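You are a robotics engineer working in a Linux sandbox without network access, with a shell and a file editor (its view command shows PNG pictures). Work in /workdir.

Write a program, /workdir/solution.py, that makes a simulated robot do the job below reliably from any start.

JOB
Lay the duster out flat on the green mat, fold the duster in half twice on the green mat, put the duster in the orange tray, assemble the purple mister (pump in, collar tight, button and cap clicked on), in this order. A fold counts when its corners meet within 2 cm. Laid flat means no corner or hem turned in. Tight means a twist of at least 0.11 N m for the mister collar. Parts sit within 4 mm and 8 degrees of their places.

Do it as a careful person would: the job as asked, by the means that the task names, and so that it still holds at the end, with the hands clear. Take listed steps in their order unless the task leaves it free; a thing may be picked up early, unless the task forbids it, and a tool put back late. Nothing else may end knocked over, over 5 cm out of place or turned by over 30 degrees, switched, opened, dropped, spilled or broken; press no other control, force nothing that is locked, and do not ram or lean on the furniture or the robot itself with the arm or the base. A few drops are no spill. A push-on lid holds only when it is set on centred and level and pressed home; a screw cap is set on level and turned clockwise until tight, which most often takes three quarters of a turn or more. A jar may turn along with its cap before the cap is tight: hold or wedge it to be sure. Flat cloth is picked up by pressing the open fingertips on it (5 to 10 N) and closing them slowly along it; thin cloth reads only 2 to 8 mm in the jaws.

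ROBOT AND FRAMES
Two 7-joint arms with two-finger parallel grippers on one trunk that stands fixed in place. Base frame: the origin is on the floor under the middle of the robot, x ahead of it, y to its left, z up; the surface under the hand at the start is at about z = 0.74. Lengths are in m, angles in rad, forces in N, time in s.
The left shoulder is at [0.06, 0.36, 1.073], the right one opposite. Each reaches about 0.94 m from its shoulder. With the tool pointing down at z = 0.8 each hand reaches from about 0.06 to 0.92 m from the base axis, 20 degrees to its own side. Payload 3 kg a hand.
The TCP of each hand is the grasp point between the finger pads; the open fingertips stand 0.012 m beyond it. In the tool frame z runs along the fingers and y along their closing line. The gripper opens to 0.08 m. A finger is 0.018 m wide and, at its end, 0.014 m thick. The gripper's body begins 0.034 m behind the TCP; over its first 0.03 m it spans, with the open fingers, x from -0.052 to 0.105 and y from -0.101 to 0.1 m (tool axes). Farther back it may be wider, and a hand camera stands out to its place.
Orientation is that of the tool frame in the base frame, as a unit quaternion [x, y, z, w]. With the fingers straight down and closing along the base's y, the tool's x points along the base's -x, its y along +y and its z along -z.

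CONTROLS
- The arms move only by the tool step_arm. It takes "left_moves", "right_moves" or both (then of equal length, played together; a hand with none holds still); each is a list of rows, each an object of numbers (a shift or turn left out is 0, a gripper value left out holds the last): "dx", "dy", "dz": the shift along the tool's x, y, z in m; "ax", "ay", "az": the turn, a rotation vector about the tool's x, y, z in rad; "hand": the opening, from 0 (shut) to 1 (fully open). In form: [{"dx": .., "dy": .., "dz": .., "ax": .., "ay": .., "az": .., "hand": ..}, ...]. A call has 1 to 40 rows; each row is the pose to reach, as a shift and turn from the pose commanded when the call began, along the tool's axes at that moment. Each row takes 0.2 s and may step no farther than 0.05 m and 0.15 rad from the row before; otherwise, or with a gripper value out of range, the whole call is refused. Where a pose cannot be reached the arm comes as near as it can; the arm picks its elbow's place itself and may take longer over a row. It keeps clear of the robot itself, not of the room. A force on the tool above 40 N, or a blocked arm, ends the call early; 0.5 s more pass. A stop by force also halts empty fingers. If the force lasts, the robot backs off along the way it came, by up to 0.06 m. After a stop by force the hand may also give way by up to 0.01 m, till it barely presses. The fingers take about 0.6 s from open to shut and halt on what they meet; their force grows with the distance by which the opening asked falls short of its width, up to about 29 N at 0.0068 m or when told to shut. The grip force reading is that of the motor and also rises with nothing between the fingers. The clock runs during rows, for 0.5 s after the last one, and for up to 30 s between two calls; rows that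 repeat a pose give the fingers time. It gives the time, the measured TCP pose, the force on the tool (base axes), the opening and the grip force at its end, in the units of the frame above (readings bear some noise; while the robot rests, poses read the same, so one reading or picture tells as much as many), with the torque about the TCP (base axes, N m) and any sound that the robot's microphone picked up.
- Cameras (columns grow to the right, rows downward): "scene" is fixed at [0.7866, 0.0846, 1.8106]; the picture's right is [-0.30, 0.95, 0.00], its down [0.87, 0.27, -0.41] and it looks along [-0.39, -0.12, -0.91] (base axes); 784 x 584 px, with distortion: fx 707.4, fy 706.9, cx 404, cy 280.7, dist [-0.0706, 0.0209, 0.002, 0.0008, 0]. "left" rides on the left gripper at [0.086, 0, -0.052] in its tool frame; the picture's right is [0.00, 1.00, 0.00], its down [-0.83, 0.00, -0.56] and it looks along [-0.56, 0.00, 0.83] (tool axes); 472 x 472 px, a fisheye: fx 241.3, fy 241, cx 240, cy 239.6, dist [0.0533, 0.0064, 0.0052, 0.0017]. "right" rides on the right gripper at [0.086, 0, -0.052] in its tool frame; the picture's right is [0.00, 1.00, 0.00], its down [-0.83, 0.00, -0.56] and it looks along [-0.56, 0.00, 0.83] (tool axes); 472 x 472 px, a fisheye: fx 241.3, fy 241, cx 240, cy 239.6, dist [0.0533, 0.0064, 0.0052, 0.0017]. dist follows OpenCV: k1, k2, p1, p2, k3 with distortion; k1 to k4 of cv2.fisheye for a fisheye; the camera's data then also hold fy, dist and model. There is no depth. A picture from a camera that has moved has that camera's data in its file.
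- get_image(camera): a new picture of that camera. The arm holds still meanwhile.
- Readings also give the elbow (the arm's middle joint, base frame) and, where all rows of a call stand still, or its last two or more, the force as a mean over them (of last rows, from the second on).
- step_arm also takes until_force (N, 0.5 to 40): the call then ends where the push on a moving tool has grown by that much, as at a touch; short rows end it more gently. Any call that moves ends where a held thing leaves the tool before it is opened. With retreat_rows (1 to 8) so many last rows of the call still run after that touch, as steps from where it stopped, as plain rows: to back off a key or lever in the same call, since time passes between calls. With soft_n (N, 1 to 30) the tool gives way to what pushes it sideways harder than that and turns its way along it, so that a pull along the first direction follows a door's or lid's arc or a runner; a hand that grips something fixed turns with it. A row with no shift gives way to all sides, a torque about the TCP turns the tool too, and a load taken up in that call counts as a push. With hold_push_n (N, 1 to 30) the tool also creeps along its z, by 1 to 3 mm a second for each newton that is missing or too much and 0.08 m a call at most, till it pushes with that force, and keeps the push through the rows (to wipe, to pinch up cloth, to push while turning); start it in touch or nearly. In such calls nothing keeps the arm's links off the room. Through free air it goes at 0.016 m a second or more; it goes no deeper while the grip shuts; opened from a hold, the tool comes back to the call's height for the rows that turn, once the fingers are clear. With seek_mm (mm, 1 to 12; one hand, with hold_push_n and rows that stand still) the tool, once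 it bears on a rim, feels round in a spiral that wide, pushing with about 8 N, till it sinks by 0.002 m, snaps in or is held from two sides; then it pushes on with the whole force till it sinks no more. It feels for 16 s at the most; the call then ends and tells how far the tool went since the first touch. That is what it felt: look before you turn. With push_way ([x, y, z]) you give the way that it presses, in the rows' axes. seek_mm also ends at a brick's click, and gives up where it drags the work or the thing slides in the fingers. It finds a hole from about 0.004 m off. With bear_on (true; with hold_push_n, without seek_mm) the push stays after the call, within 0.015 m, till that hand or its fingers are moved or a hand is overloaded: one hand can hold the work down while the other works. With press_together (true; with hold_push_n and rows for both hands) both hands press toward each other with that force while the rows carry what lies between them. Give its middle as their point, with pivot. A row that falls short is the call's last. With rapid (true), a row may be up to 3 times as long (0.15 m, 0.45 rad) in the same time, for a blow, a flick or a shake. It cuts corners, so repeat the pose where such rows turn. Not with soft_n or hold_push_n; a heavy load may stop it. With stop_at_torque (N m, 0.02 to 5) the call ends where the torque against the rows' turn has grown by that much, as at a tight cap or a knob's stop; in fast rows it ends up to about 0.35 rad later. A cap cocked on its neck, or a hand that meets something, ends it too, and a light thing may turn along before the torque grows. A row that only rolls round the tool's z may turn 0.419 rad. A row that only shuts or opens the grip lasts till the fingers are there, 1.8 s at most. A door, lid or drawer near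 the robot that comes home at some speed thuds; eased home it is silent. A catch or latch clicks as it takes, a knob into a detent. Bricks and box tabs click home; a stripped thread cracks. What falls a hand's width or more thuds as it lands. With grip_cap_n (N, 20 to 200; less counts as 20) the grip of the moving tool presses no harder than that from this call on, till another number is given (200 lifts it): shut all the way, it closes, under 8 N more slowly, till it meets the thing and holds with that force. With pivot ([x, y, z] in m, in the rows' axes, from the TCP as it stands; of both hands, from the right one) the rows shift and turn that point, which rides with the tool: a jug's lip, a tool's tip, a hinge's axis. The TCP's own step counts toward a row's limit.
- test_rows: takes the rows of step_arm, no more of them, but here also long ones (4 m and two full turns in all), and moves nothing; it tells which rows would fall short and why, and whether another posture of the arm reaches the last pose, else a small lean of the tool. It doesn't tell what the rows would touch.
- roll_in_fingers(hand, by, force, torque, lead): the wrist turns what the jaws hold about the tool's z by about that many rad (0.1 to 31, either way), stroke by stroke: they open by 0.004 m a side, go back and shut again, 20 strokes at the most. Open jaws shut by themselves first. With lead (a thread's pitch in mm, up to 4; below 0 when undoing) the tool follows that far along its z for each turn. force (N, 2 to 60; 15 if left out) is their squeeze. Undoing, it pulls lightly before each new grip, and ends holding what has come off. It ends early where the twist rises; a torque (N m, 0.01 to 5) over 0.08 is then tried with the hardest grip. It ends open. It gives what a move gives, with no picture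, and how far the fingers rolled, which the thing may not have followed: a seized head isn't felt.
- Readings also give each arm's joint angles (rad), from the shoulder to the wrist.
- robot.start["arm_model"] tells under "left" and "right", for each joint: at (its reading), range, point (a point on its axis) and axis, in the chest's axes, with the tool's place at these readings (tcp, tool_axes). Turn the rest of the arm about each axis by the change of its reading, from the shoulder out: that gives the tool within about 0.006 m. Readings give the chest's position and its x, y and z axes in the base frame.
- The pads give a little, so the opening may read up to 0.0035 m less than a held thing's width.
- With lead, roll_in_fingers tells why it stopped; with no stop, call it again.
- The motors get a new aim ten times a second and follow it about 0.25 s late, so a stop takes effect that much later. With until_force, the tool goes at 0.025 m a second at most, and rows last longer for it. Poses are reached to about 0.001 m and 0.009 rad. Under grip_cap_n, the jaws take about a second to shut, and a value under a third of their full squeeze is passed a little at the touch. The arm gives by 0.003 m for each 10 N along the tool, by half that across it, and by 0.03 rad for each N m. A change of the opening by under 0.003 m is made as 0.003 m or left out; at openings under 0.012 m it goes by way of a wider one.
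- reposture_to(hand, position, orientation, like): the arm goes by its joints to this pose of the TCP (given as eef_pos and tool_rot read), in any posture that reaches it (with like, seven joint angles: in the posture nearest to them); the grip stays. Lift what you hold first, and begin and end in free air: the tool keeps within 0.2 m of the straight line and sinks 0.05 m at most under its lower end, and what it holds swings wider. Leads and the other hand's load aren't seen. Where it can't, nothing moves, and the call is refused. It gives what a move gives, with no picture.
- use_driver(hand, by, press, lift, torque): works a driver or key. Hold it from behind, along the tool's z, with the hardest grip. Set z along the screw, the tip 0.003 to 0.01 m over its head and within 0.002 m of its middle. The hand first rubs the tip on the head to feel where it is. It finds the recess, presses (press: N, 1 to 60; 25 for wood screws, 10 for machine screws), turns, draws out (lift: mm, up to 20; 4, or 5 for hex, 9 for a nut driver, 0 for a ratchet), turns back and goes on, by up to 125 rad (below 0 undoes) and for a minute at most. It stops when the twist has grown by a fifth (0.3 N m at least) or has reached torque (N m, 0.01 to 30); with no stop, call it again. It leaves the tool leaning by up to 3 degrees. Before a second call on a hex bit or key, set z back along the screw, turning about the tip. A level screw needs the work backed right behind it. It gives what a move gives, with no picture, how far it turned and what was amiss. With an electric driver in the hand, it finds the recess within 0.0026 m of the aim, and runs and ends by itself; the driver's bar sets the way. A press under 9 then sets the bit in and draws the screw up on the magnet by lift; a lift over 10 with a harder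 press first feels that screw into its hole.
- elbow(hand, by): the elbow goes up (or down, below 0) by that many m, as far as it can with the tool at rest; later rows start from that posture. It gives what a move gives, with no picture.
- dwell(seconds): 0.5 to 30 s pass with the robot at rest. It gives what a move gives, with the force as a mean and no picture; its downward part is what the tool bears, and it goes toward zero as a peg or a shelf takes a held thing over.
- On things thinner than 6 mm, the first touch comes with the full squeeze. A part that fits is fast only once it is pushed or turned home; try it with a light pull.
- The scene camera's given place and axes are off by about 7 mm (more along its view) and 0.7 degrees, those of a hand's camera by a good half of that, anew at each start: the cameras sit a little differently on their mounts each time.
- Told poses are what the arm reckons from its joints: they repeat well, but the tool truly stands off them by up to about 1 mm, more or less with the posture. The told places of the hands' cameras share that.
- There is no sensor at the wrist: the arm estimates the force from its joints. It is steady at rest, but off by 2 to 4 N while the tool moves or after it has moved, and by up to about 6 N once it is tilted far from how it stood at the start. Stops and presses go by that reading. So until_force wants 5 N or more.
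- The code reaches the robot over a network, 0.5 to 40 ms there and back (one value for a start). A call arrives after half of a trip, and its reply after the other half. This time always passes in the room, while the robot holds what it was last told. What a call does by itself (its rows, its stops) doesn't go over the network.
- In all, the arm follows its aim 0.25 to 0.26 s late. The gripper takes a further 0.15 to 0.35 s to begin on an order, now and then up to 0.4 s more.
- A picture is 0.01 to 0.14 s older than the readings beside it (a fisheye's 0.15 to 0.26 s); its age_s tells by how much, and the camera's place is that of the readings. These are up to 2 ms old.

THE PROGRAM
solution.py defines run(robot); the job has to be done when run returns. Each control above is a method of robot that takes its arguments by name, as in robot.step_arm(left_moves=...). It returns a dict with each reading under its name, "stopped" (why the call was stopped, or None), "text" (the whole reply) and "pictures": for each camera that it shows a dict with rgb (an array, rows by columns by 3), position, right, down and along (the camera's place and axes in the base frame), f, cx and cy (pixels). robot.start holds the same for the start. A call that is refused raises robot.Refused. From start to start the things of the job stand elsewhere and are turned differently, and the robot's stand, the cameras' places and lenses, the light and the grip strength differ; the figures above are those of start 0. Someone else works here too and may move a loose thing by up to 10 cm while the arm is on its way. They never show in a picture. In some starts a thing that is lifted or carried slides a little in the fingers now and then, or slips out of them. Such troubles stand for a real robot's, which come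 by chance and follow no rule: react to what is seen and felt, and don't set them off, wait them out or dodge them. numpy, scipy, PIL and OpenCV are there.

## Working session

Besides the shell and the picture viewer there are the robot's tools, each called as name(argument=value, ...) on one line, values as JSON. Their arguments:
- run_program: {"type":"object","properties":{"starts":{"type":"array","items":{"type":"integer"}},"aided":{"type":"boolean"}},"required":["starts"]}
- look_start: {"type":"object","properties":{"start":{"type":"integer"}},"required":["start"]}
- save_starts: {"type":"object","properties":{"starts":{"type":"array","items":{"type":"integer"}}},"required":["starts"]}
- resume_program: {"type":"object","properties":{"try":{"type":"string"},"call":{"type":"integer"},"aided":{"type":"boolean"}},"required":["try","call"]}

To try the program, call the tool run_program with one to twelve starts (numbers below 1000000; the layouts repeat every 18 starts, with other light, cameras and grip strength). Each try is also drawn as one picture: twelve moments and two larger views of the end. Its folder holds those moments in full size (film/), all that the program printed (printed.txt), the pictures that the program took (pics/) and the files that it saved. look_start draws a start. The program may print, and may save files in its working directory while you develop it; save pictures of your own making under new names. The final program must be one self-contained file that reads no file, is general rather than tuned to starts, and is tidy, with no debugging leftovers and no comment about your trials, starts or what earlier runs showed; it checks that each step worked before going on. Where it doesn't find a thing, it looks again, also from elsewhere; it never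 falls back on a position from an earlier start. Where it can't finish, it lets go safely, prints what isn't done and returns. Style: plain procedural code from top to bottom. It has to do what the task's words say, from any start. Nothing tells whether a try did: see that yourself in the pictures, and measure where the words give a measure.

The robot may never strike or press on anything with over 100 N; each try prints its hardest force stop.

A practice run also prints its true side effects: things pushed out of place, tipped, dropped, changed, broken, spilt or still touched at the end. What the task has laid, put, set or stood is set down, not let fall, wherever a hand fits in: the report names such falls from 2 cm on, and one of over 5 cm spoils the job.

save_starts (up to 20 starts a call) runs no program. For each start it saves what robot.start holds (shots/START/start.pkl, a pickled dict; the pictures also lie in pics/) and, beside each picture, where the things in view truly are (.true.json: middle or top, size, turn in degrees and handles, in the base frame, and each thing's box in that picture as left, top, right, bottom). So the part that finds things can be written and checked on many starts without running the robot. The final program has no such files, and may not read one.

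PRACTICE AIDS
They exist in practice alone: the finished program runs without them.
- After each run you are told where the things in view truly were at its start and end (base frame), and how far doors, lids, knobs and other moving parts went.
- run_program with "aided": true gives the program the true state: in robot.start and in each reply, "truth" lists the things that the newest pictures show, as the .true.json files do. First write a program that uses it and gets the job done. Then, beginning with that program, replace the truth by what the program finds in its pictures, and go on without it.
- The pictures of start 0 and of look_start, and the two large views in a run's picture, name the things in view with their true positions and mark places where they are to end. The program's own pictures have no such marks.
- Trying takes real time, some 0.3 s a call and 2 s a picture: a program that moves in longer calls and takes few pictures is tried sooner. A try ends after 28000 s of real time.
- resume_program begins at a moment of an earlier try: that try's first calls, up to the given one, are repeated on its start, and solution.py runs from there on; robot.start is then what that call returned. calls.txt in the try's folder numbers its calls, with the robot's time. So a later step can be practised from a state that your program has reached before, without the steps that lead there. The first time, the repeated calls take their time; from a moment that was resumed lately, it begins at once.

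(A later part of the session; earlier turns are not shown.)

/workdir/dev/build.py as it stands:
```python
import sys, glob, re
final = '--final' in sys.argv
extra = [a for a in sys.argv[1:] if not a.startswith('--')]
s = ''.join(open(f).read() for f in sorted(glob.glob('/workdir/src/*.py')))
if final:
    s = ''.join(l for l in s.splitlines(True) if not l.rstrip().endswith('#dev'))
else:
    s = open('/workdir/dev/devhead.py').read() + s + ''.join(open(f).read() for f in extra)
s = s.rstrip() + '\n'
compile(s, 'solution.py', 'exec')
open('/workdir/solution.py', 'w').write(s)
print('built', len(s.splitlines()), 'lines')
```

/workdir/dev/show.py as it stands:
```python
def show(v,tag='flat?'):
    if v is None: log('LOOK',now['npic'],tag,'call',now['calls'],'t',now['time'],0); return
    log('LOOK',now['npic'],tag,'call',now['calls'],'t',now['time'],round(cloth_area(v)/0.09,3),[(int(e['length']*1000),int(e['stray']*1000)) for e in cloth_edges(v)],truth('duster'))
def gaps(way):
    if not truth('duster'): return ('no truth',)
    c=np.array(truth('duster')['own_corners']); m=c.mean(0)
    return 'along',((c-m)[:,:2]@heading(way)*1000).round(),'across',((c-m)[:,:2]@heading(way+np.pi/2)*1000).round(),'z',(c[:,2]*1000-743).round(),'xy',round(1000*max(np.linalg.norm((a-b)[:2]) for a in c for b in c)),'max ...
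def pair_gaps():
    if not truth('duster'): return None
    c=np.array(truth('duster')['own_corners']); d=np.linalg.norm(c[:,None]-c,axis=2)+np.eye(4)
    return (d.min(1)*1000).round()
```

View /workdir/v/a.png

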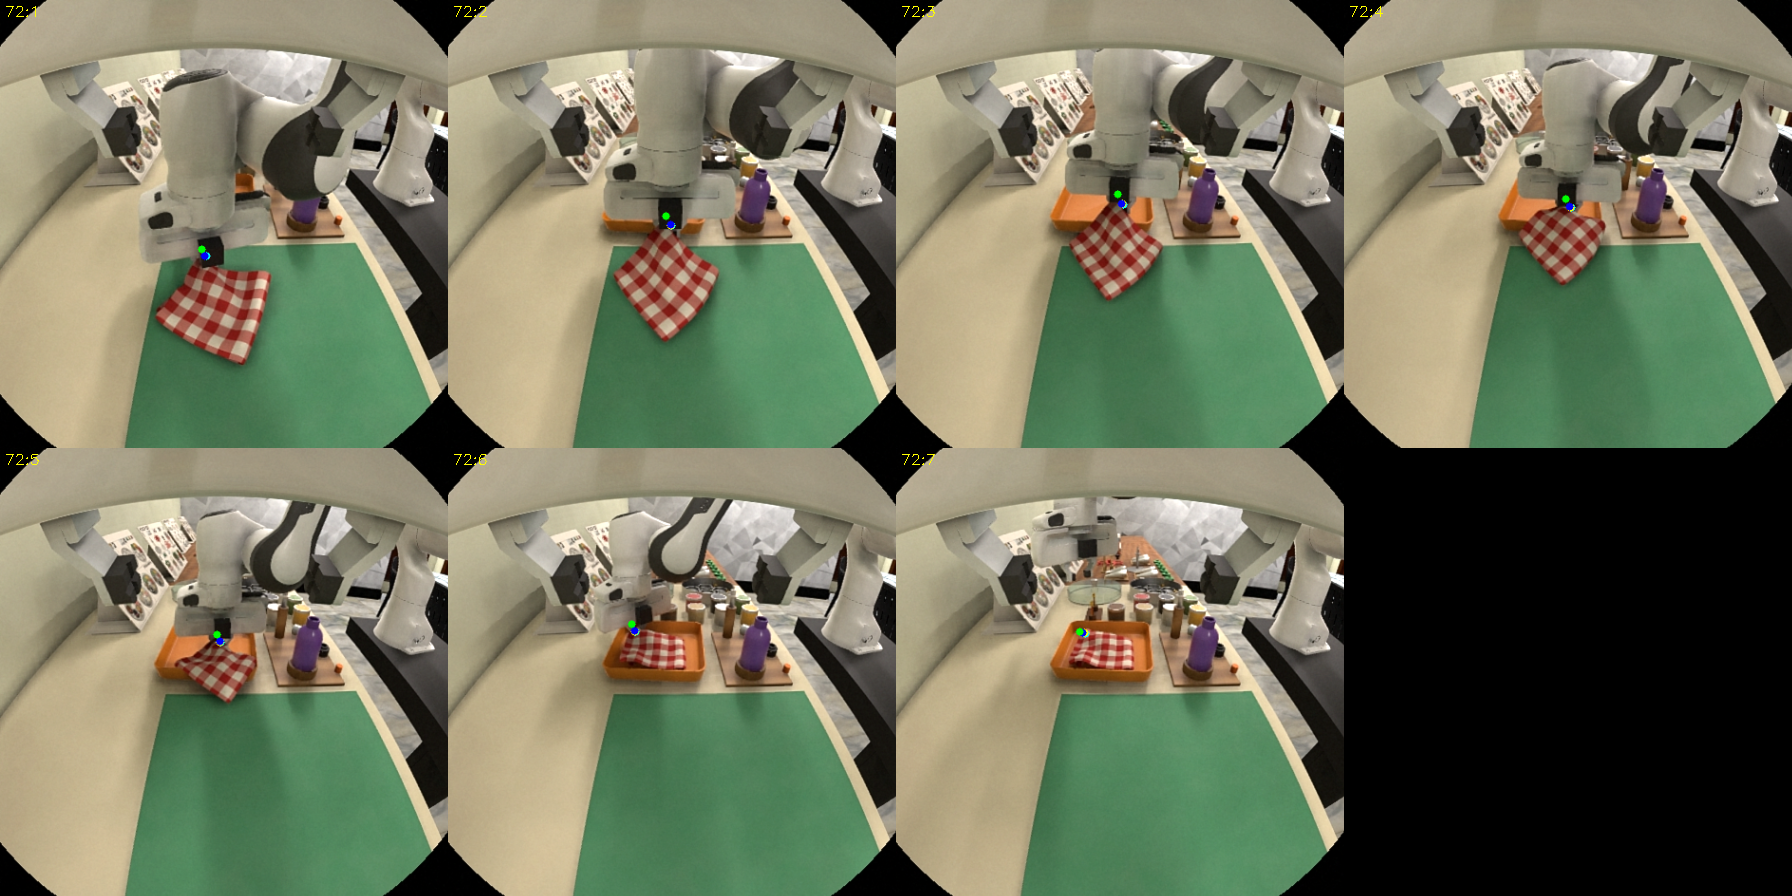

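```bash
cd /workdir && wc -l src/*.py && cat src/50_cloth_move.py
```

```text
   232 src/10_motion.py
    31 src/15_hand.py
   127 src/20_camera.py
   109 src/30_mat.py
   124 src/40_cloth_see.py
   693 src/50_cloth_move.py
   239 src/60_mister_see.py
   484 src/70_mister_move.py
    34 src/80_run.py
  2073 total
# ---------------------------------------------------------------- handling the duster

DUSTER = 0.30                   # its side
WIDE = 0.056                    # the opening for a pinch that can be smoothed out again
HEM_INSET, END_INSET = 0.042, 0.02
FLAP = 0.045                    # so much of a pinched hem hangs below the fingertips
TOUCH = MAT_TOP + TIP + 0.002   # the TCP's height with the fingertips on one layer
LIGHT = (0.002, 0.0, -0.002, -0.003)
FIRM = (-0.002, -0.003, -0.0035)
DUSTER_TIME = 2700              # after this time no new attempt is begun
CLUTTER = 0.803                 # beside the mat the hands stay above this height


def at_mat(x, y):
    mat = now["mat"]
    return mat[:2] + x * heading(mat[2]) + y * heading(mat[2] + np.pi / 2)


def is_clear(q):
    """Whether the hand's body keeps off the bottle and above what stands beside the mat."""
    points = body_points(q)
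    beside = np.abs((points[:, :2] - now["mat"][:2]) @ heading(now["mat"][2] + np.pi / 2)) > now["mat"][3] + 0.006
    near = np.linalg.norm(points[:, :2] - now["bottle"][:2], axis=1) < 0.036
    least = np.select([near, beside & (off_tray(points) < 0.035), beside], [0.885, TRAY_RIM + 0.007, CLUTTER])
    return (points[:, 2] > least).all()


def reachable(hand, q):
    """The pose, leaning as far as the arm needs, and raised so that the hand's body clears the mat."""
    q = leaned_to_reach(hand, q)
    return shifted(q, [0, 0, max(0.0, MAT_TOP + 0.012 - body_points(q)[:, 2].min())])


def pinch_pose(hand, xy, yaws, pitches=(0.1, 0.0, 0.22, -0.12, -0.25)):
    """The first pose with one of these yaws and pitches in which the hand can pinch at xy; None if there is none."""
    for yaw in yaws:
        for pitch in pitches:
            q = unwound(hand, pose(xy, TOUCH + 0.007 * max(0.0, abs(pitch) - 0.1), yaw, pitch))
            if can_reach(hand, q) and is_clear(q):
                return q
    return None


def corner_pose(hand, tip, along, inward):
    """The pose on a corner with the fingers closing across its hem; along leads from the tip along that hem."""
    return pinch_pose(hand, tip + END_INSET * along + HEM_INSET * inward, bearing(along) + np.array([0.0, 0.12, -0.12, 0.24, -0.24]))


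def stroke_pose(hand, xy, by, yaw):
    """The pose that sets shut fingertips on xy, leaning as far as the arm needs to draw them this far; None if there is none."""
    ways = [(turn, pitch) for turn in np.arange(-2.2, 2.3, 0.2) for pitch in (0.0, 0.1, 0.25, 0.45)]
    for turn, pitch in sorted(ways, key=lambda way: abs(way[0]) + 2 * abs(way[1] - 0.1)):
        ends = [leaned_to_reach(hand, pose(spot, TOUCH, yaw + turn, pitch)) for spot in (xy, xy + by)]
        q = unwound(hand, max(ends, key=lambda q: np.linalg.norm(q[4:])))
        tips = finger_points(q, 0.0)
        low = tips[:, 2].min() + 0.003 * max(0.0, np.linalg.norm(q[4:]) - 0.1)
        q = shifted(q, np.r_[xy - tips[tips[:, 2] < low + 0.002, :2].mean(0), MAT_TOP + 0.001 - low])
        if all(can_reach(hand, one) and is_clear(one) for one in (q, shifted(q, by / 2), shifted(q, by))) and body_points(q)[:, 2].min() > MAT_TOP + 0.012:
            return q
    return None


def holding(hands, least=0.0011):
    return all(least < opening(hand) < 0.02 for hand in hands)


def press_along(poses, step, widths=None):
    """Fingertips on cloth meet brief jolts; the move is taken up again after them."""
    for _ in range(3):
        if not follow({hand: [q] for hand, q in poses.items()}, step, 0.14, widths, rest=1):
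            break


def close_on(poses, heights, width, least=0.0017):
    """Press the open fingertips on the cloth and close them, at each of these heights in turn till all hands have cloth."""
    empty = list(poses)
    for number, height in enumerate(heights):
        if number:
            set_jaws(dict.fromkeys(empty, width))
        for _ in range(4):
            if max(map(opening, empty)) > 0.014:
                press_along({hand: shifted(poses[hand], [0, 0, height]) for hand in empty if opening(hand) > 0.014}, 0.005)
            if not set_jaws(dict.fromkeys(empty, 0.0))["stopped"]:
                break
        log("PINCH", height, [(hand, float(tool(hand)[2].round(4)), opening(hand), now[hand + "_force"][2]) for hand in empty])  #dev
        empty = [hand for hand in poses if not holding([hand], least)]
        if not empty:
            break
    return holding(poses)


def pinch(poses, heights=FIRM, width=WIDE):
    if any(q is None for q in poses.values()):
        log("MISS no pinch pose", poses)  #dev
        return False
    if travel({hand: shifted(q, [0, 0, 0.04]) for hand, q in poses.items()}, widths=dict.fromkeys(poses, width), rest=1):
        return False
    follow({hand: [shifted(q, [0, 0, 0.012])] for hand, q in poses.items()}, 0.03, 0.14)
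    return close_on(poses, heights, width)


def lift(hands, by=0.08):
    return follow({hand: [leaned_to_reach(hand, shifted(tool(hand), [0, 0, by]))] for hand in hands}, 0.04, 0.14)


def let_go(hands, width=0.04):
    """Open and rise. Shutting and opening once more frees cloth that clings to a pad."""
    set_jaws(dict.fromkeys(hands, width))
    lift(hands)
    set_jaws(dict.fromkeys(hands, 0.0))
    set_jaws(dict.fromkeys(hands, width))


def look_at_duster():
    travel({"right": parking("right")})
    return cloth_view(look_from("left", view_pose("left", now["mat"][:2], 1.14, 0.0, 0.4)))


def hanging_shape(shots, top):
    """The points under the hand at which all the pictures show the duster."""
    line = np.arange(-0.15, 0.15, 0.004)
    points = np.stack(np.meshgrid(top[0] + line, top[1] + line, top[2] - np.arange(0.1, 0.42, 0.004), indexing="ij"), -1)
    votes, empty = 0, False
    for shot in shots:
        woven = grown(closed(dye(shot["rgb"], shot["camera"])[2], 13), 1)
        pixels = project(shot, points)
        seen, hit = in_sight(shot, pixels), sample(woven.astype(np.uint8), pixels) > 0
        votes, empty = votes + (seen & hit), empty | (seen & ~hit)
    labels, count = ndimage.label((votes >= 2) & ~empty, np.ones((3, 3, 3)))
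    sizes = np.bincount(labels.ravel())[1:]
    return points[labels == 1 + np.argmax(sizes)] if count and sizes.max() > 300 else None


def take_any_edge(view, attempt):
    """The left hand pinches the outline: of a heap anywhere, else a little way from a corner."""
    depth = ndimage.distance_transform_edt(view["mask"]) * view["cell"]
    places = cell_places(view)
    middle, ring = places[view["mask"]].mean(0), places[np.abs(depth - min(0.026, 0.8 * depth.max())) < 0.001]
    spots = [tip["at"] + 0.105 * tip[way] for tip in cloth_tips(view) if is_corner(tip) for way in ("ahead", "behind")]
    way = heading((2.2, 1.0, 3.3, 0.2)[attempt % 4])
    spread = cloth_area(view) > 0.4 * DUSTER ** 2
    costs = np.linalg.norm(ring - max(spots, key=lambda spot: spot @ way), axis=1) if spread and spots else -ring @ way
    for spot in ring[np.argsort(costs - on_mat(ring, 0.015))[::40]]:
        q = pinch_pose("left", spot, bearing(middle - spot) + np.add.outer([0.0, 0.3, -0.3, 0.7, -0.7, 1.2, -1.2], [0.0, np.pi]).ravel())
        if q is not None:
            return pinch({"left": q}, *((FIRM, 0.045) if spread and attempt else (LIGHT, 0.034)))
    return False


def take_lowest_corner():
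    """The left hand hangs the duster up and the right one takes its lowest point, which is a corner."""
    top = leaned_to_reach("left", pose(at_mat(-0.05, 0.0), 1.36, -1.2))
    move("left", shifted(tool("left"), [0, 0, 0.12]), unwound("left", top), step=0.06)
    if not holding(["left"]):
        return False
    shots = []
    for yaw in (0.6, 2.1, 1.35):
        swing("right", view_pose("right", top[:2], top[2] - 0.23, yaw, -0.75, 0.28))
        set_jaws({"right": FULL_OPEN})
        shots.append(picture("right"))
    shape = hanging_shape(shots, top)
    if shape is None or not holding(["left"]):
        return False
    lowest = shape[:, 2].min()
    tip = shape[shape[:, 2] < lowest + 0.003]
    tip = tip[np.argmin(np.linalg.norm(tip - tip.mean(0), axis=1))]
    grip = shape[(np.abs(shape[:, 2] - lowest - 0.022) < 0.005) & (np.linalg.norm(shape - tip, axis=1) < 0.045)].mean(0)
    log("HANG", top[:3], "lowest", shape[shape[:, 2] < lowest + 0.003].mean(0), "grip", grip, truth("duster"))  #dev
    goal = pose(grip[:2], grip[2], 1.7, -1.3)
    swing("right", shifted(goal, -0.11 * axes(goal)[:, 2] - 0.01 * UP))
    creep("right", shifted(goal, -0.02 * axes(goal)[:, 2] - 0.01 * UP), goal, rest=1)
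    set_jaws({"right": 0.0})
    log("TAKEN", opening("left"), opening("right"), truth("duster"))  #dev
    return holding(HANDS)


def held_pair(middle, way, z, span, pitch=0.1):
    """The two hands' poses, side by side and facing this way, with their cameras outward."""
    return {hand: reachable(hand, pose(middle + SIDE[hand] * span / 2 * heading(way + np.pi / 2), z, way - SIDE[hand] * np.pi / 2, pitch))
            for hand in HANDS}


def move_pair(steps, *limits, hands=HANDS, **options):
    return follow({hand: [unwound(hand, step[hand]) for step in steps] for hand in hands}, *limits, **options)


def hands_apart():
    return float(np.linalg.norm(tool("left")[:3] - tool("right")[:3]))


def laying_arc(start, end, high, low):
    """Places and heights along which hanging cloth is drawn onto a top, its lower end first and always a little taut."""
    return [(start + (end - start) * share, low + (high - low) * (1 - share ** 1.5)) for share in np.linspace(0.0, 1.0, 12)]


def hang_up(there):
    """Both hands lift the duster clear of the mat and bring it to these poses. Tells whether they still hold it."""
    here, there = {hand: tool(hand) for hand in HANDS}, {hand: unwound(hand, there[hand]) for hand in HANDS}
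    lines = [(poses["left"] - poses["right"])[:2] for poses in (here, there)]
    ready = []
    for share in np.linspace(0.1, 1.0, 6):
        between = {hand: here[hand] + share * (there[hand] - here[hand]) for hand in HANDS}
        middle = (between["left"] + between["right"])[:2] / 2
        span = np.linalg.norm(lines, axis=1) @ [1 - share, share]
        half = span / 2 * heading(bearing(lines[0]) + share * wrap(bearing(lines[1]) - bearing(lines[0])))
        ready.append({hand: reachable(hand, np.r_[middle + SIDE[hand] * half, there[hand][2] + 0.05, between[hand][3:]]) for hand in HANDS})
    stop = move_pair(ready + [there], 0.05, 0.2, rest=2)
    log("READY", stop, opening("left"), opening("right"), truth("duster"))  #dev
    return not stop and holding(HANDS)


def pull_taut(most):
    """The hands move apart till the cloth pulls. Returns the span at which it is just slack."""
    half = (tool("left") - tool("right"))[:3] * max(0.0, most / hands_apart() - 1) / 2
    before = hands_apart()  #dev
    follow({hand: [shifted(tool(hand), SIDE[hand] * half)] for hand in HANDS}, 0.003, 0.14, until_force=5)
    log("TAUT", round(before, 4), round(hands_apart(), 4), now["left_force"], now["right_force"], opening("left"), opening("right"))  #dev
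    return hands_apart() - 0.005


def lay_down(arc):
    """Both hands follow the arc. Tells whether they still hold the duster."""
    stop = move_pair(arc, 0.045, 0.14)
    log("LAID", stop, opening("left"), opening("right"), now["left_force"], now["right_force"], truth("duster"))  #dev
    if now.get("peek"): picture("left"); picture("right")  #dev
    return not stop and holding(HANDS)


def put_hem_down(hands, forward):
    """The hem hangs from the pinch as a flap; drawing back on the way down lays it out ahead."""
    steps = ((0.003, 0.017), (0.02, 0.027), (0.04, 0.037))
    follow({hand: [shifted(tool(hand), np.r_[-back * forward, -down]) for back, down in steps] for hand in hands}, 0.012, 0.14)
    let_go(hands, 0.03)


def tug(corners):
    """Shut fingertips press on the very corners and draw them along the mat; corners gives each hand's pose and shift."""
    poses = {hand: q for hand, (q, _) in corners.items()}
    set_jaws(dict.fromkeys(poses, 0.0))
    if travel({hand: shifted(q, [0, 0, 0.03]) for hand, q in poses.items()}, 0.9):
        return
    follow({hand: [shifted(q, [0, 0, 0.01])] for hand, q in poses.items()}, 0.03, 0.14)
    press_along({hand: shifted(q, [0, 0, -0.001]) for hand, q in poses.items()}, 0.005)
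    press_along({hand: shifted(q, np.r_[by, -0.001]) for hand, (q, by) in corners.items()}, 0.01)
    log("TUGGED", {h: c[1].round(3) for h, c in corners.items()}, [now[h + "_force"] for h in corners], truth("duster"))  #dev
    lift(list(poses))


def corner_strokes(view, drawn):
    """The hem that was drawn this way is slack. Its corners are to be drawn to their places. Once they are there, the corners of
    the smooth hem are to be drawn away from it, so that it trails and unrolls. Returns each hand's pose and shift, or None."""
    edges = cloth_edges(view, 4)
    if len(edges) < 4:
        return None
    number = int(np.argmax([np.cos(edge["inward"] - drawn) for edge in edges]))
    smooth, _, slack, _ = edges[number:] + edges[:number]
    if min(edge["length"] for edge in edges) < DUSTER - 0.1 or abs(smooth["length"] - DUSTER) > 0.016 or not all(map(is_corner, smooth["tips"])):
        return None
    out, middle = heading(smooth["inward"]), (smooth["tips"][0]["at"] + smooth["tips"][1]["at"]) / 2
    asides = [heading(smooth["inward"] + side * np.pi / 2) for side in (-1, 1)]
    needs = [middle + DUSTER * out + DUSTER / 2 * aside - tip["at"] for tip, aside in zip(slack["tips"], asides)]
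    tips, shifts = slack["tips"], [need + 0.004 * (out + aside) for need, aside in zip(needs, asides)]
    amiss = max(max(need @ out, need @ aside, 0.5 * np.linalg.norm(need)) for need, aside in zip(needs, asides))
    room, insets = np.clip(at_mat(-0.178 * np.cos(drawn), 0.01) - middle, [-0.06, -0.015], [0.06, 0.015]), [0.011]
    if amiss < 0.018 and -room @ out > 0.02:
        skew = np.clip(DUSTER / 2 * wrap(smooth["inward"] - drawn - now["mat"][2]), -0.015, 0.015)
        shifts = [room + 0.003 * aside + side * skew * out for side, aside in zip((-1, 1), asides)]
        tips, out, insets = smooth["tips"][::-1], -out, [0.011, 0.03, 0.05, 0.07]
    elif amiss < 0.008:
        return None
    strokes = {}
    for tip, aside, by in zip(tips, asides, shifts):
        hand = "left" if aside[1] > 0 else "right"
        for inset in insets:
            q = None if hand in strokes else stroke_pose(hand, tip["end"] - 0.009 * aside - inset * out, by, bearing(-aside))
            if q is not None:
                strokes[hand] = q, by
                log("INSET", hand, inset) if inset > 0.02 else 0  #dev
    log("STROKES", "tug" if tips is slack["tips"] else "drag", round(amiss, 3), {h: (q.round(2), by.round(3)) for h, (q, by) in strokes.items()})  #dev
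< truncated lines 291-443 >
...ange(13), 12]]
            rows[hand + "_moves"] = [row_to(tool(hand), shifted(q, -was / 2 * inward), aim) for was, aim in zip(widths, widths[1:])]
        if not order("step_arm", **rows)["stopped"]:
            return


def scoop(poses, inward):
    """A pinch takes only the layer that it touches. So one fingertip pins all layers, and the other, on the mat, pushes their edges in."""
    press_along({hand: np.r_[tool(hand)[:2], q[2:]] for hand, q in poses.items()}, 0.005)
    press_along({hand: shifted(q, -opening(hand) / 2 * inward) for hand, q in poses.items()}, 0.005)
    if now.get("peek"): picture("right"); log("DOWN", now["npic"], [(now[h + "_force"], now[h + "_torque"]) for h in poses], truth("duster"))  #dev
    pin_and_set(poses, inward, 0.013)
    if now.get("peek"): picture("right"); log("TENT", now["npic"], [(now[h + "_force"], opening(h)) for h in poses], truth("duster"))  #dev
    return close_on({hand: shifted(q, -0.004 * inward) for hand, q in poses.items()}, [0.0], WIDE)


def held_end(place, z, way, span):
    """The right hand's pose at this place and the left one's beside it, both facing this way. The left one leans away to have room."""
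    poses = {"right": pose(place, z, way + np.pi / 2, -0.06), "left": pose(place + span * heading(way + np.pi / 2), z + 0.002, way - np.pi / 2, -0.46)}
    for lean in np.arange(0.04, 0.4, 0.02):
        leaned = {hand: unwound(hand, shifted(q, np.r_[0, 0, 0, 0, lean * heading(way - np.pi / 2)])) for hand, q in poses.items()}
        if all(stretch(hand, q) < 0.695 for hand, q in leaned.items()):
            break
    return leaned


def is_halved(view):
    """Whether the duster lies lengthwise as an oblong of two layers whose corners meet."""
    edges = sorted(cloth_edges(view, 4), key=lambda edge: np.cos(edge["inward"] - LENGTHWISE))
    if len(edges) < 4 or np.cos(edges[-1]["inward"] - LENGTHWISE) < 0.95 or not all(is_corner(edge["tips"][0]) for edge in edges):
        return False
    return (all(abs(edge["length"] - DUSTER / 2) < 0.009 for edge in (edges[0], edges[-1]))
            and all(abs(edge["length"] - DUSTER) < 0.017 for edge in edges[1:3]))


def lay_end_over(start, corner, way, span):
    """The hands carry the end from this start over to the far corner, aiming anew on the way, and stroke its edge out there."""
    line = corner - (SCOOP + 0.008) * heading(way) + 0.012 * heading(way + np.pi / 2) - start
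    lay_down([held_end(start + share * line, TOUCH + up, way, span) for share, up in ((0.02, 0.03), (0.12, 0.07), (0.3, 0.098), (0.5, 0.105), (0.65, 0.1))])
    view = cloth_view(picture("right"))
    seen = view and outer_corner(view, corner, way - np.pi / 4)
    if seen and np.linalg.norm(seen[0] - corner) < 0.04:
        corner, way = seen[0], seen[1] + np.pi / 4
    ahead = heading(way)
    line = corner - (SCOOP + 0.008) * ahead + 0.012 * heading(way + np.pi / 2) - start
    arc = [held_end(start + share * line, TOUCH + up, way, span) for share, up in ((0.78, 0.082), (0.9, 0.055), (0.98, 0.025), (1.0, 0.009))]
    lay_down(arc)
    pin_and_set(arc[-1], -ahead, 0.04)
    if now.get("peek"): picture("right"); log("OPEN", now["npic"], now["right_force"], *gaps(way))  #dev
    move_pair([held_end(start + line + by * ahead, TOUCH + up, way, span) for by, up in ((0.04, 0.011), (0.06, 0.008), (0.066, 0.008))], 0.01, 0.14)
    if now.get("peek"): picture("right"); log("SWEPT", now["npic"], now["right_force"], *gaps(way))  #dev


def fold_again(view):
    """The hands take the near end, both layers of it, and lay it over onto the far end."""
    edges = sorted(cloth_edges(view, 4), key=lambda edge: np.cos(edge["inward"] - LENGTHWISE))
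    way, span = edges[-1]["inward"], edges[-1]["length"] - 0.026
    ahead, aside = heading(way), heading(way + np.pi / 2)
    start = edges[-1]["tips"][1]["at"] + SCOOP * ahead + 0.014 * aside
    poses = held_end(start, TOUCH - 0.001, way, span)
    above = {hand: shifted(q, np.r_[-(WIDE / 2 + (hand == "right") * 0.008) * ahead, 0.08]) for hand, q in poses.items()}
    stop = travel({"left": shifted(above["left"], 0.1 * aside), "right": above["right"]}, widths=dict.fromkeys(HANDS, WIDE), rest=1)
    stop = stop or creep("left", above["left"]) or move_pair([{hand: shifted(q, [0, 0, -0.068]) for hand, q in above.items()}], 0.03, 0.14)
    if not stop and scoop(poses, ahead):
        if now.get("peek"): picture("right"); log("NECK", now["npic"], *gaps(way))  #dev
        lay_end_over(start, edges[0]["tips"][0]["at"], way, span)
    elif not stop:
        pin_and_set(poses, ahead, WIDE)
    follow({"left": [shifted(tool("left"), [0, 0, 0.04]), shifted(tool("left"), np.r_[0.13 * heading(way + 2.0), 0.1])],
            "right": [shifted(tool("right"), [0, 0, 0.04]), shifted(tool("right"), [0, 0, 0.1])]}, 0.04, 0.14)


def open_corner(view):
    """The corner of the twice folded duster at which its own four corners are to meet: its place, the way that it points, how far
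    the corners lie apart and how far the upper half ends short. The top layer's stripes and the outline's size tell that."""
    rim, outward = cloth_rim(view), LENGTHWISE - np.pi / 4
    found = outer_corner(view, rim.mean(0) + 0.1 * heading(outward), outward)
    if found is None:
        return None
    gaps, shorts = [], []
    for turn, side, gain in ((-0.75 * np.pi, 0.1555, 2.4), (0.75 * np.pi, 0.1575, 1.2)):
        even, start = stripes(view, found[0], found[1] + turn)
        start, excess = (start + 0.005) % STRIPES - 0.005, np.ptp(rim @ heading(found[1] + turn)) - side
        gaps.append(max(1.3 * start, gain * abs(excess)) if even > 0.3 else np.inf)
        shorts.append(min(start - 0.002, 2 * excess))
        log("MEET", now.get("npic"), round(even, 2), round(start * 1000), round(1000 * (excess + side), 1), round(1000 * gaps[-1], 1))  #dev
    square = abs(cloth_area(view) / DUSTER ** 2 - 0.275) < 0.03
    return {"at": found[0], "way": found[1], "gap": np.hypot(*gaps) if square else np.inf, "short": shorts[0] if square else 0.0}


def stroke_upper_half(corner):
    """The left hand's open fingertips draw the upper half on by what it lacks."""
    ahead, aside = heading(corner["way"] + np.pi / 4), heading(corner["way"] + 0.75 * np.pi)
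    q = pinch_pose("left", corner["at"] - (corner["short"] + 0.028) * ahead + 0.06 * aside, [bearing(ahead)], (-0.1, -0.25, -0.35))
    if q is not None and not travel({"left": shifted(q, [0, 0, 0.035])}, widths={"left": FULL_OPEN}, rest=1):
        creep("left", shifted(q, [0, 0, 0.015]))
        press_along({"left": shifted(q, [0, 0, 0.002])}, 0.005)
        press_along({"left": shifted(q, np.r_[corner["short"] * ahead, 0.002])}, 0.005)
        log("STROKED", round(corner["short"], 4), now["left_force"], truth("duster"))  #dev
        lift(["left"])


# ---------------------------------------------------------------- the tray

TRAY_SIDE, TRAY_RIM, TRAY_FLOOR = 0.21, 0.775, 0.744


def look_for_tray():
    """Measures the tray's middle and turn. Returns the picture that shows it, or None."""
    spots = [now["tray"][0]] if "tray" in now else []
    spots += [at_mat(0.12, -0.3), at_mat(0.0, -0.5), at_mat(0.15, -0.55), at_mat(0.1, 0.0)]
    for _ in range(6):
        if not spots:
            break
        spot = spots.pop(0)
        shot = look_from("right", view_pose("right", spot, 1.15, 0.0, 0.28, 0.07))
        view = top_view(shot, spot, 0.4, TRAY_RIM, 0.002)
        red, blue, _ = tints(view["rgb"])
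        orange = (red > 0.28) & (blue < -0.55) & view["seen"]
        for patch in patches(opened(ndimage.binary_fill_holes(opened(orange, 1)), 4), 1000)[:1]:
            box = to_world(view, cv2.boxPoints(cv2.minAreaRect(outline(patch))))
            log("TRAYBOX", now["npic"], box.mean(0), np.linalg.norm(box - np.roll(box, 1, 0), axis=1), truth("duster tray"))  #dev
            if np.abs(np.linalg.norm(box - np.roll(box, 1, 0), axis=1) - TRAY_SIDE).max() < 0.014:
                now["tray"] = box.mean(0), wrap(4 * bearing(box[1] - box[0])) / 4
                return shot
            spots.insert(0, box.mean(0))
    return None


def off_tray(points):
    """How far outside the tray's rim these points lie."""
    middle, turn = now["tray"]
    return np.maximum(*(np.abs((points[..., :2] - middle) @ heading(turn + side)) for side in (0.0, np.pi / 2))) - TRAY_SIDE / 2


def over_tray(place, z, yaw):
    """The right hand's pose, with the hand's body clear of the rim and of what stands beside the tray."""
    q = unwound("right", leaned_to_reach("right", pose(place, z, yaw)))
    points = body_points(q)
    outside = off_tray(points)
    least = np.select([on_mat(points), outside > 0.015, outside > -0.02], [MAT_TOP + 0.012, CLUTTER - 0.005, TRAY_RIM + 0.008], TRAY_FLOOR + 0.02)
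    return shifted(q, [0, 0, max(0.0, (least - points[:, 2]).max())])


def squeeze_corners(corner):
    """The right fingertips stand on the mat on both sides of the folded duster's four corners and squeeze them together."""
    for pitch in (0.0, -0.06, -0.12):
        q = unwound("right", pose(corner["at"] - 0.03 * heading(corner["way"]), TOUCH, corner["way"] + np.pi, pitch))
        if stretch("right", q) < 0.7:
            break
    return pinch({"right": q}, FIRM, FULL_OPEN)


def draw_into_tray(corner):
    """Hung from one hand, the folded duster would collapse. So it is drawn by its four corners low over the tray's rim and on to
    the tray's far corner. There the fingertips press them down again."""
    middle, turn = now["tray"]
    if not squeeze_corners(corner):
        return let_go(["right"], FULL_OPEN)
    if now.get("peek"): picture("right"); log("TNECK", now["npic"], opening("right"), *gaps(corner["way"]))  #dev
    q = tool("right")
    steps = [over_tray(q[:2] + 0.004 * heading(corner["way"]), TOUCH + 0.012, q[3])]
    for x, y, z, way in ((-0.008, 0.143, 0.797, -1.45), (-0.006, 0.084, 0.797, -1.5), (-0.005, 0.058, 0.77, -1.5), (-0.003, -0.005, 0.765, -1.4),
                         (0.016, -0.046, 0.765, -1.15), (0.06, -0.063, 0.765, -0.85), (0.06, -0.063, 0.761, -0.85)):
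        steps.append(over_tray(middle + x * heading(turn) + y * heading(turn + np.pi / 2), z, turn + way + np.pi))
    if now.get("peek"): creep("right", *steps[:4], step=0.02); picture("right"); creep("right", steps[4], step=0.02); picture("right"); steps = steps[5:]  #dev
    if creep("right", *steps, step=0.02) and off_tray(tool("right")) > -0.02:
        return give_up_grips()
    if now.get("peek"): picture("right"); log("DRAWN", now["npic"], opening("right"), *gaps(turn))  #dev
    let_go(["right"], 0.03)
    if now.get("peek"): picture("right"); log("LETGO", now["npic"], *gaps(turn))  #dev
    if now.get("nopress"): return  #dev
    set_jaws({"right": 0.0})
    creep("right", shifted(steps[-1], np.r_[0.008 * heading(turn - 0.85), 0.03]))
    creep("right", shifted(steps[-1], np.r_[0.008 * heading(turn - 0.85), -0.002]), step=0.005, until_force=12)
    log("PRESSED", tool("right")[2], now["right_force"])  #dev
    lift(["right"])


def lies_folded_in_tray(view):
    """Whether the duster lies within the rim as one smooth patch of about a quarter of its size."""
    rim = cloth_rim(view)
    hull = cv2.contourArea(cv2.convexHull(rim.astype(np.float32)))
    log("INTRAY", off_tray(rim).max().round(3), round(cloth_area(view) / DUSTER ** 2, 3), round(cloth_area(view) / hull, 3))  #dev
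    return off_tray(rim).max() < 0.005 and 0.19 < cloth_area(view) / DUSTER ** 2 < 0.3 and cloth_area(view) > 0.92 * hull


def look_into_tray():
    """The view of the duster in or by the tray, or None."""
    make_way_for("right")
    shot = look_for_tray()
    return shot and cloth_view(shot, now["tray"][0], TRAY_FLOOR + 0.004)


def take_out_of_tray():
    view = look_into_tray()
    if view is not None:
        places = cell_places(view)
        depth = ndimage.distance_transform_edt(view["mask"]) * (off_tray(places) < -0.04)
        if depth.any():
            pinch({"right": over_tray(places.reshape(-1, 2)[np.argmax(depth)], TOUCH + 0.001, now["tray"][1])}, LIGHT, 0.034)
            give_up_grips()


def find_duster():
    """A view of the duster on or near the mat; out of the tray it is fetched back. None if it isn't to be found."""
    view = look_at_duster()
    if view is None or on_mat(cell_places(view)[view["mask"]]).mean() < 0.35:
        take_out_of_tray()
        view = look_at_duster()
    for spot in (at_mat(0.2, 0.0), at_mat(0.0, 0.3), at_mat(0.0, -0.2)):
        view = view or cloth_view(look_from("left", view_pose("left", spot, 1.14, 0.0, 0.4)), spot)
    show(view)  #dev
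    return view


def fold_twice(view):
    """Begins with this view of the flat duster. Returns the last view, and the folded duster's open corner or None."""
    fold_once(view)
    view = find_duster()
    log("RESULT fold1", now["npic"], "call", now["calls"], view and is_halved(view), pair_gaps())  #dev
    for _ in range(2):
        if view is not None and is_halved(view):
            fold_again(view)
            view = find_duster()
            log("RESULT fold2", now["npic"], "call", now["calls"], *gaps(LENGTHWISE))  #dev
    corner = view and open_corner(view)
    if corner and corner["short"] > 0.008 and corner["gap"] > 0.016:
        stroke_upper_half(corner)
        view = find_duster()
        corner = view and open_corner(view)
        log("RESULT even", now["npic"], "call", now["calls"], *gaps(LENGTHWISE))  #dev
    return view, corner


def put_duster_away():
    """Lay the duster flat, fold it twice and put it in the tray. What fails is begun again. Returns what isn't done, or None."""
    view, problem = find_duster(), "the duster is not laid flat"
    while now["time"] < DUSTER_TIME:
        view = lay_flat(view)
        if view is None:
            return "the duster is not laid flat"
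        log("RESULT flat", now["npic"], "call", now["calls"], "t", now["time"], truth("duster") and truth("duster")["lies_open"])  #dev
        view, corner = fold_twice(view)
        problem = "the duster is not folded"
        for _ in range(2):
            if corner and corner["gap"] < (0.028 if now["time"] < 0.7 * DUSTER_TIME else 0.036):
                make_way_for("right")
                if look_for_tray() is None:
                    return "the tray is not to be found"
                if corner["gap"] > 0.016:
                    squeeze_corners(corner)
                    let_go(["right"], FULL_OPEN)
                    if now.get("peek"): picture("right"); log("RESULT neat", now["npic"], round(corner["gap"], 4), *gaps(LENGTHWISE))  #dev
                draw_into_tray(corner)
                view, problem = look_into_tray(), "the duster does not lie folded in the tray"
                log("RESULT tray", now["npic"], "call", now["calls"], *gaps(now["tray"][1]))  #dev
                if view and lies_folded_in_tray(view):
                    return None
                view = find_duster()
                corner = view and open_corner(view)
    return problem
```

```bash
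cd /workdir && cat src/80_run.py && cat dev/e52.py && cat dev/go52.sh && cat dev/tr.py
```

```text
# ---------------------------------------------------------------- the job

def do_job(start):
    """Returns what isn't done, or None."""
    if not find_mat(start):
        return "the green mat is not to be found"
    make_way_for("right")
    if look_for_tray() is None:
        return "the orange tray is not to be found"
    now["bottle"] = look_for_bottle()
    if now["bottle"] is None:
        return "the mister's bottle is not to be found"
    return put_duster_away() or assemble_mister()


def clear_hands():
    """Set down whatever is still held, and park both arms."""
    for hand in HANDS:
        if now[hand + "_finger_force"] > 8 and has_something(hand):
            creep(hand, np.r_[tool(hand)[:2], TOUCH + 0.005, tool(hand)[3:]], until_force=6)
            let_go([hand], min(FULL_OPEN, opening(hand) + 0.02))
    for hand in HANDS:
        travel({hand: parking(hand)})


def run(robot):
    now.clear()
    now.update({name: value for name, value in robot.start.items() if name != "pictures"}, robot=robot)
    try:
        problem = do_job(robot.start)
    except robot.Refused as refusal:
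        problem = "a move was refused: " + str(refusal)
    clear_hands()
    print("The job is done." if problem is None else "Not done: " + problem + ".")
PATHS={
'A':((-0.04, 0.15, 0.797, -1.5), (-0.042, 0.084, 0.797, -1.6), (-0.04, 0.058, 0.77, -1.6), (-0.025, -0.005, 0.765, -1.4),(0.012, -0.046, 0.765, -1.1), (0.06, -0.063, 0.765, -0.85), (0.06, -0.063, 0.761, -0.85)),
'B':((-0.008, 0.143, 0.805, -1.45), (-0.006, 0.084, 0.82, -1.5), (-0.005, 0.02, 0.82, -1.5), (0.0, -0.02, 0.79, -1.4),(0.02, -0.05, 0.768, -1.15), (0.06, -0.063, 0.765, -0.85), (0.06, -0.063, 0.761, -0.85)),
}
def run(robot):
    begin(robot); restore('095_start72',39); now['peek']=1
    now['tray']=(np.array([0.6398,-0.2648]),np.radians(-4)); now['bottle']=np.array([0.44,-0.188,0.874,0.0,0.0,1.0])
    middle,turn=now['tray']; q=tool('right')
    steps=[over_tray(q[:2]+0.004*heading(q[3]+np.pi),TOUCH+0.012,q[3])]
    for x,y,z,way in PATHS[VARIANT]:
        steps.append(over_tray(middle + x * heading(turn) + y * heading(turn + np.pi / 2), z, turn + way + np.pi))
    travel({'left':view_pose('left',middle+[-0.03,0.12],1.05,-1.57,-0.3,0.33)},widths={'left':FULL_OPEN})
    log('BOTTLE',[round(float(np.linalg.norm(body_points(s)[:,:2]-now['bottle'][:2],axis=1).min()),3) for s in steps])
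    picture('left')
    for part in (steps[:2],steps[2:3],steps[3:4],steps[4:5],steps[5:]):
        creep('right',*part,step=0.02); picture('left')
    set_jaws({'right':0.03}); lift(['right'],0.15); picture('left'); log('RESULT',*gaps(turn),truth('duster')['lies_open'])
cat dev/show.py dev/mh.py dev/e52.py > dev/x.py; echo "VARIANT='$1'" >> dev/x.py; python3 dev/build.py dev/x.py
exec(open('/workdir/dev/off.py').read())
def log(*a): pass
def tray_of(run,n):
    import re
    last=None
    for l in open(f'/workdir/runs/{run}/log.txt'):
        if l.startswith('TRAYBOX') and int(l.split()[1])<=n: last=l
    t=truth('duster tray') or truth('orange tray')
    xy=np.array([float(x) for x in re.search(r'\[([^\]]*)\]',last).group(1).split()])
    yaw=t['yaw'] if t else -90
    now['tray']=(xy,wrap(4*np.radians(yaw))/4)
CASES=[('72',46),('72',85),('73',88),('74',77),('79',103),('81',80),('82',62),('86',54),('87',107),('88',99)]
if __name__=='__main__':
  ims=[];lab=[]
  for k,n in CASES:
    run='095_start'+k; p=load(run,n); tray_of(run,n)
    v=cloth_view(p,now['tray'][0],TRAY_FLOOR+0.004) or top_view(p,now['tray'][0],0.29,TRAY_FLOOR+0.004)
    im=bgr(v['rgb'],1.2)
    if 'mask' in v: cv2.polylines(im,[outline(v['mask']).astype(np.int32)],True,(255,255,255),1)
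    for i,c in enumerate(truth('duster')['own_corners']): cv2.circle(im,tuple(int(x) for x in to_cells(v,c)),3,(255,255,0),-1)
    ims.append(np.ascontiguousarray(im[150:430,150:430][::-1,::-1])); lab.append(f'{k}:{n}')
  cv2.imwrite('/workdir/v/a.png',mont(ims,5,1.3,1,lab))
```

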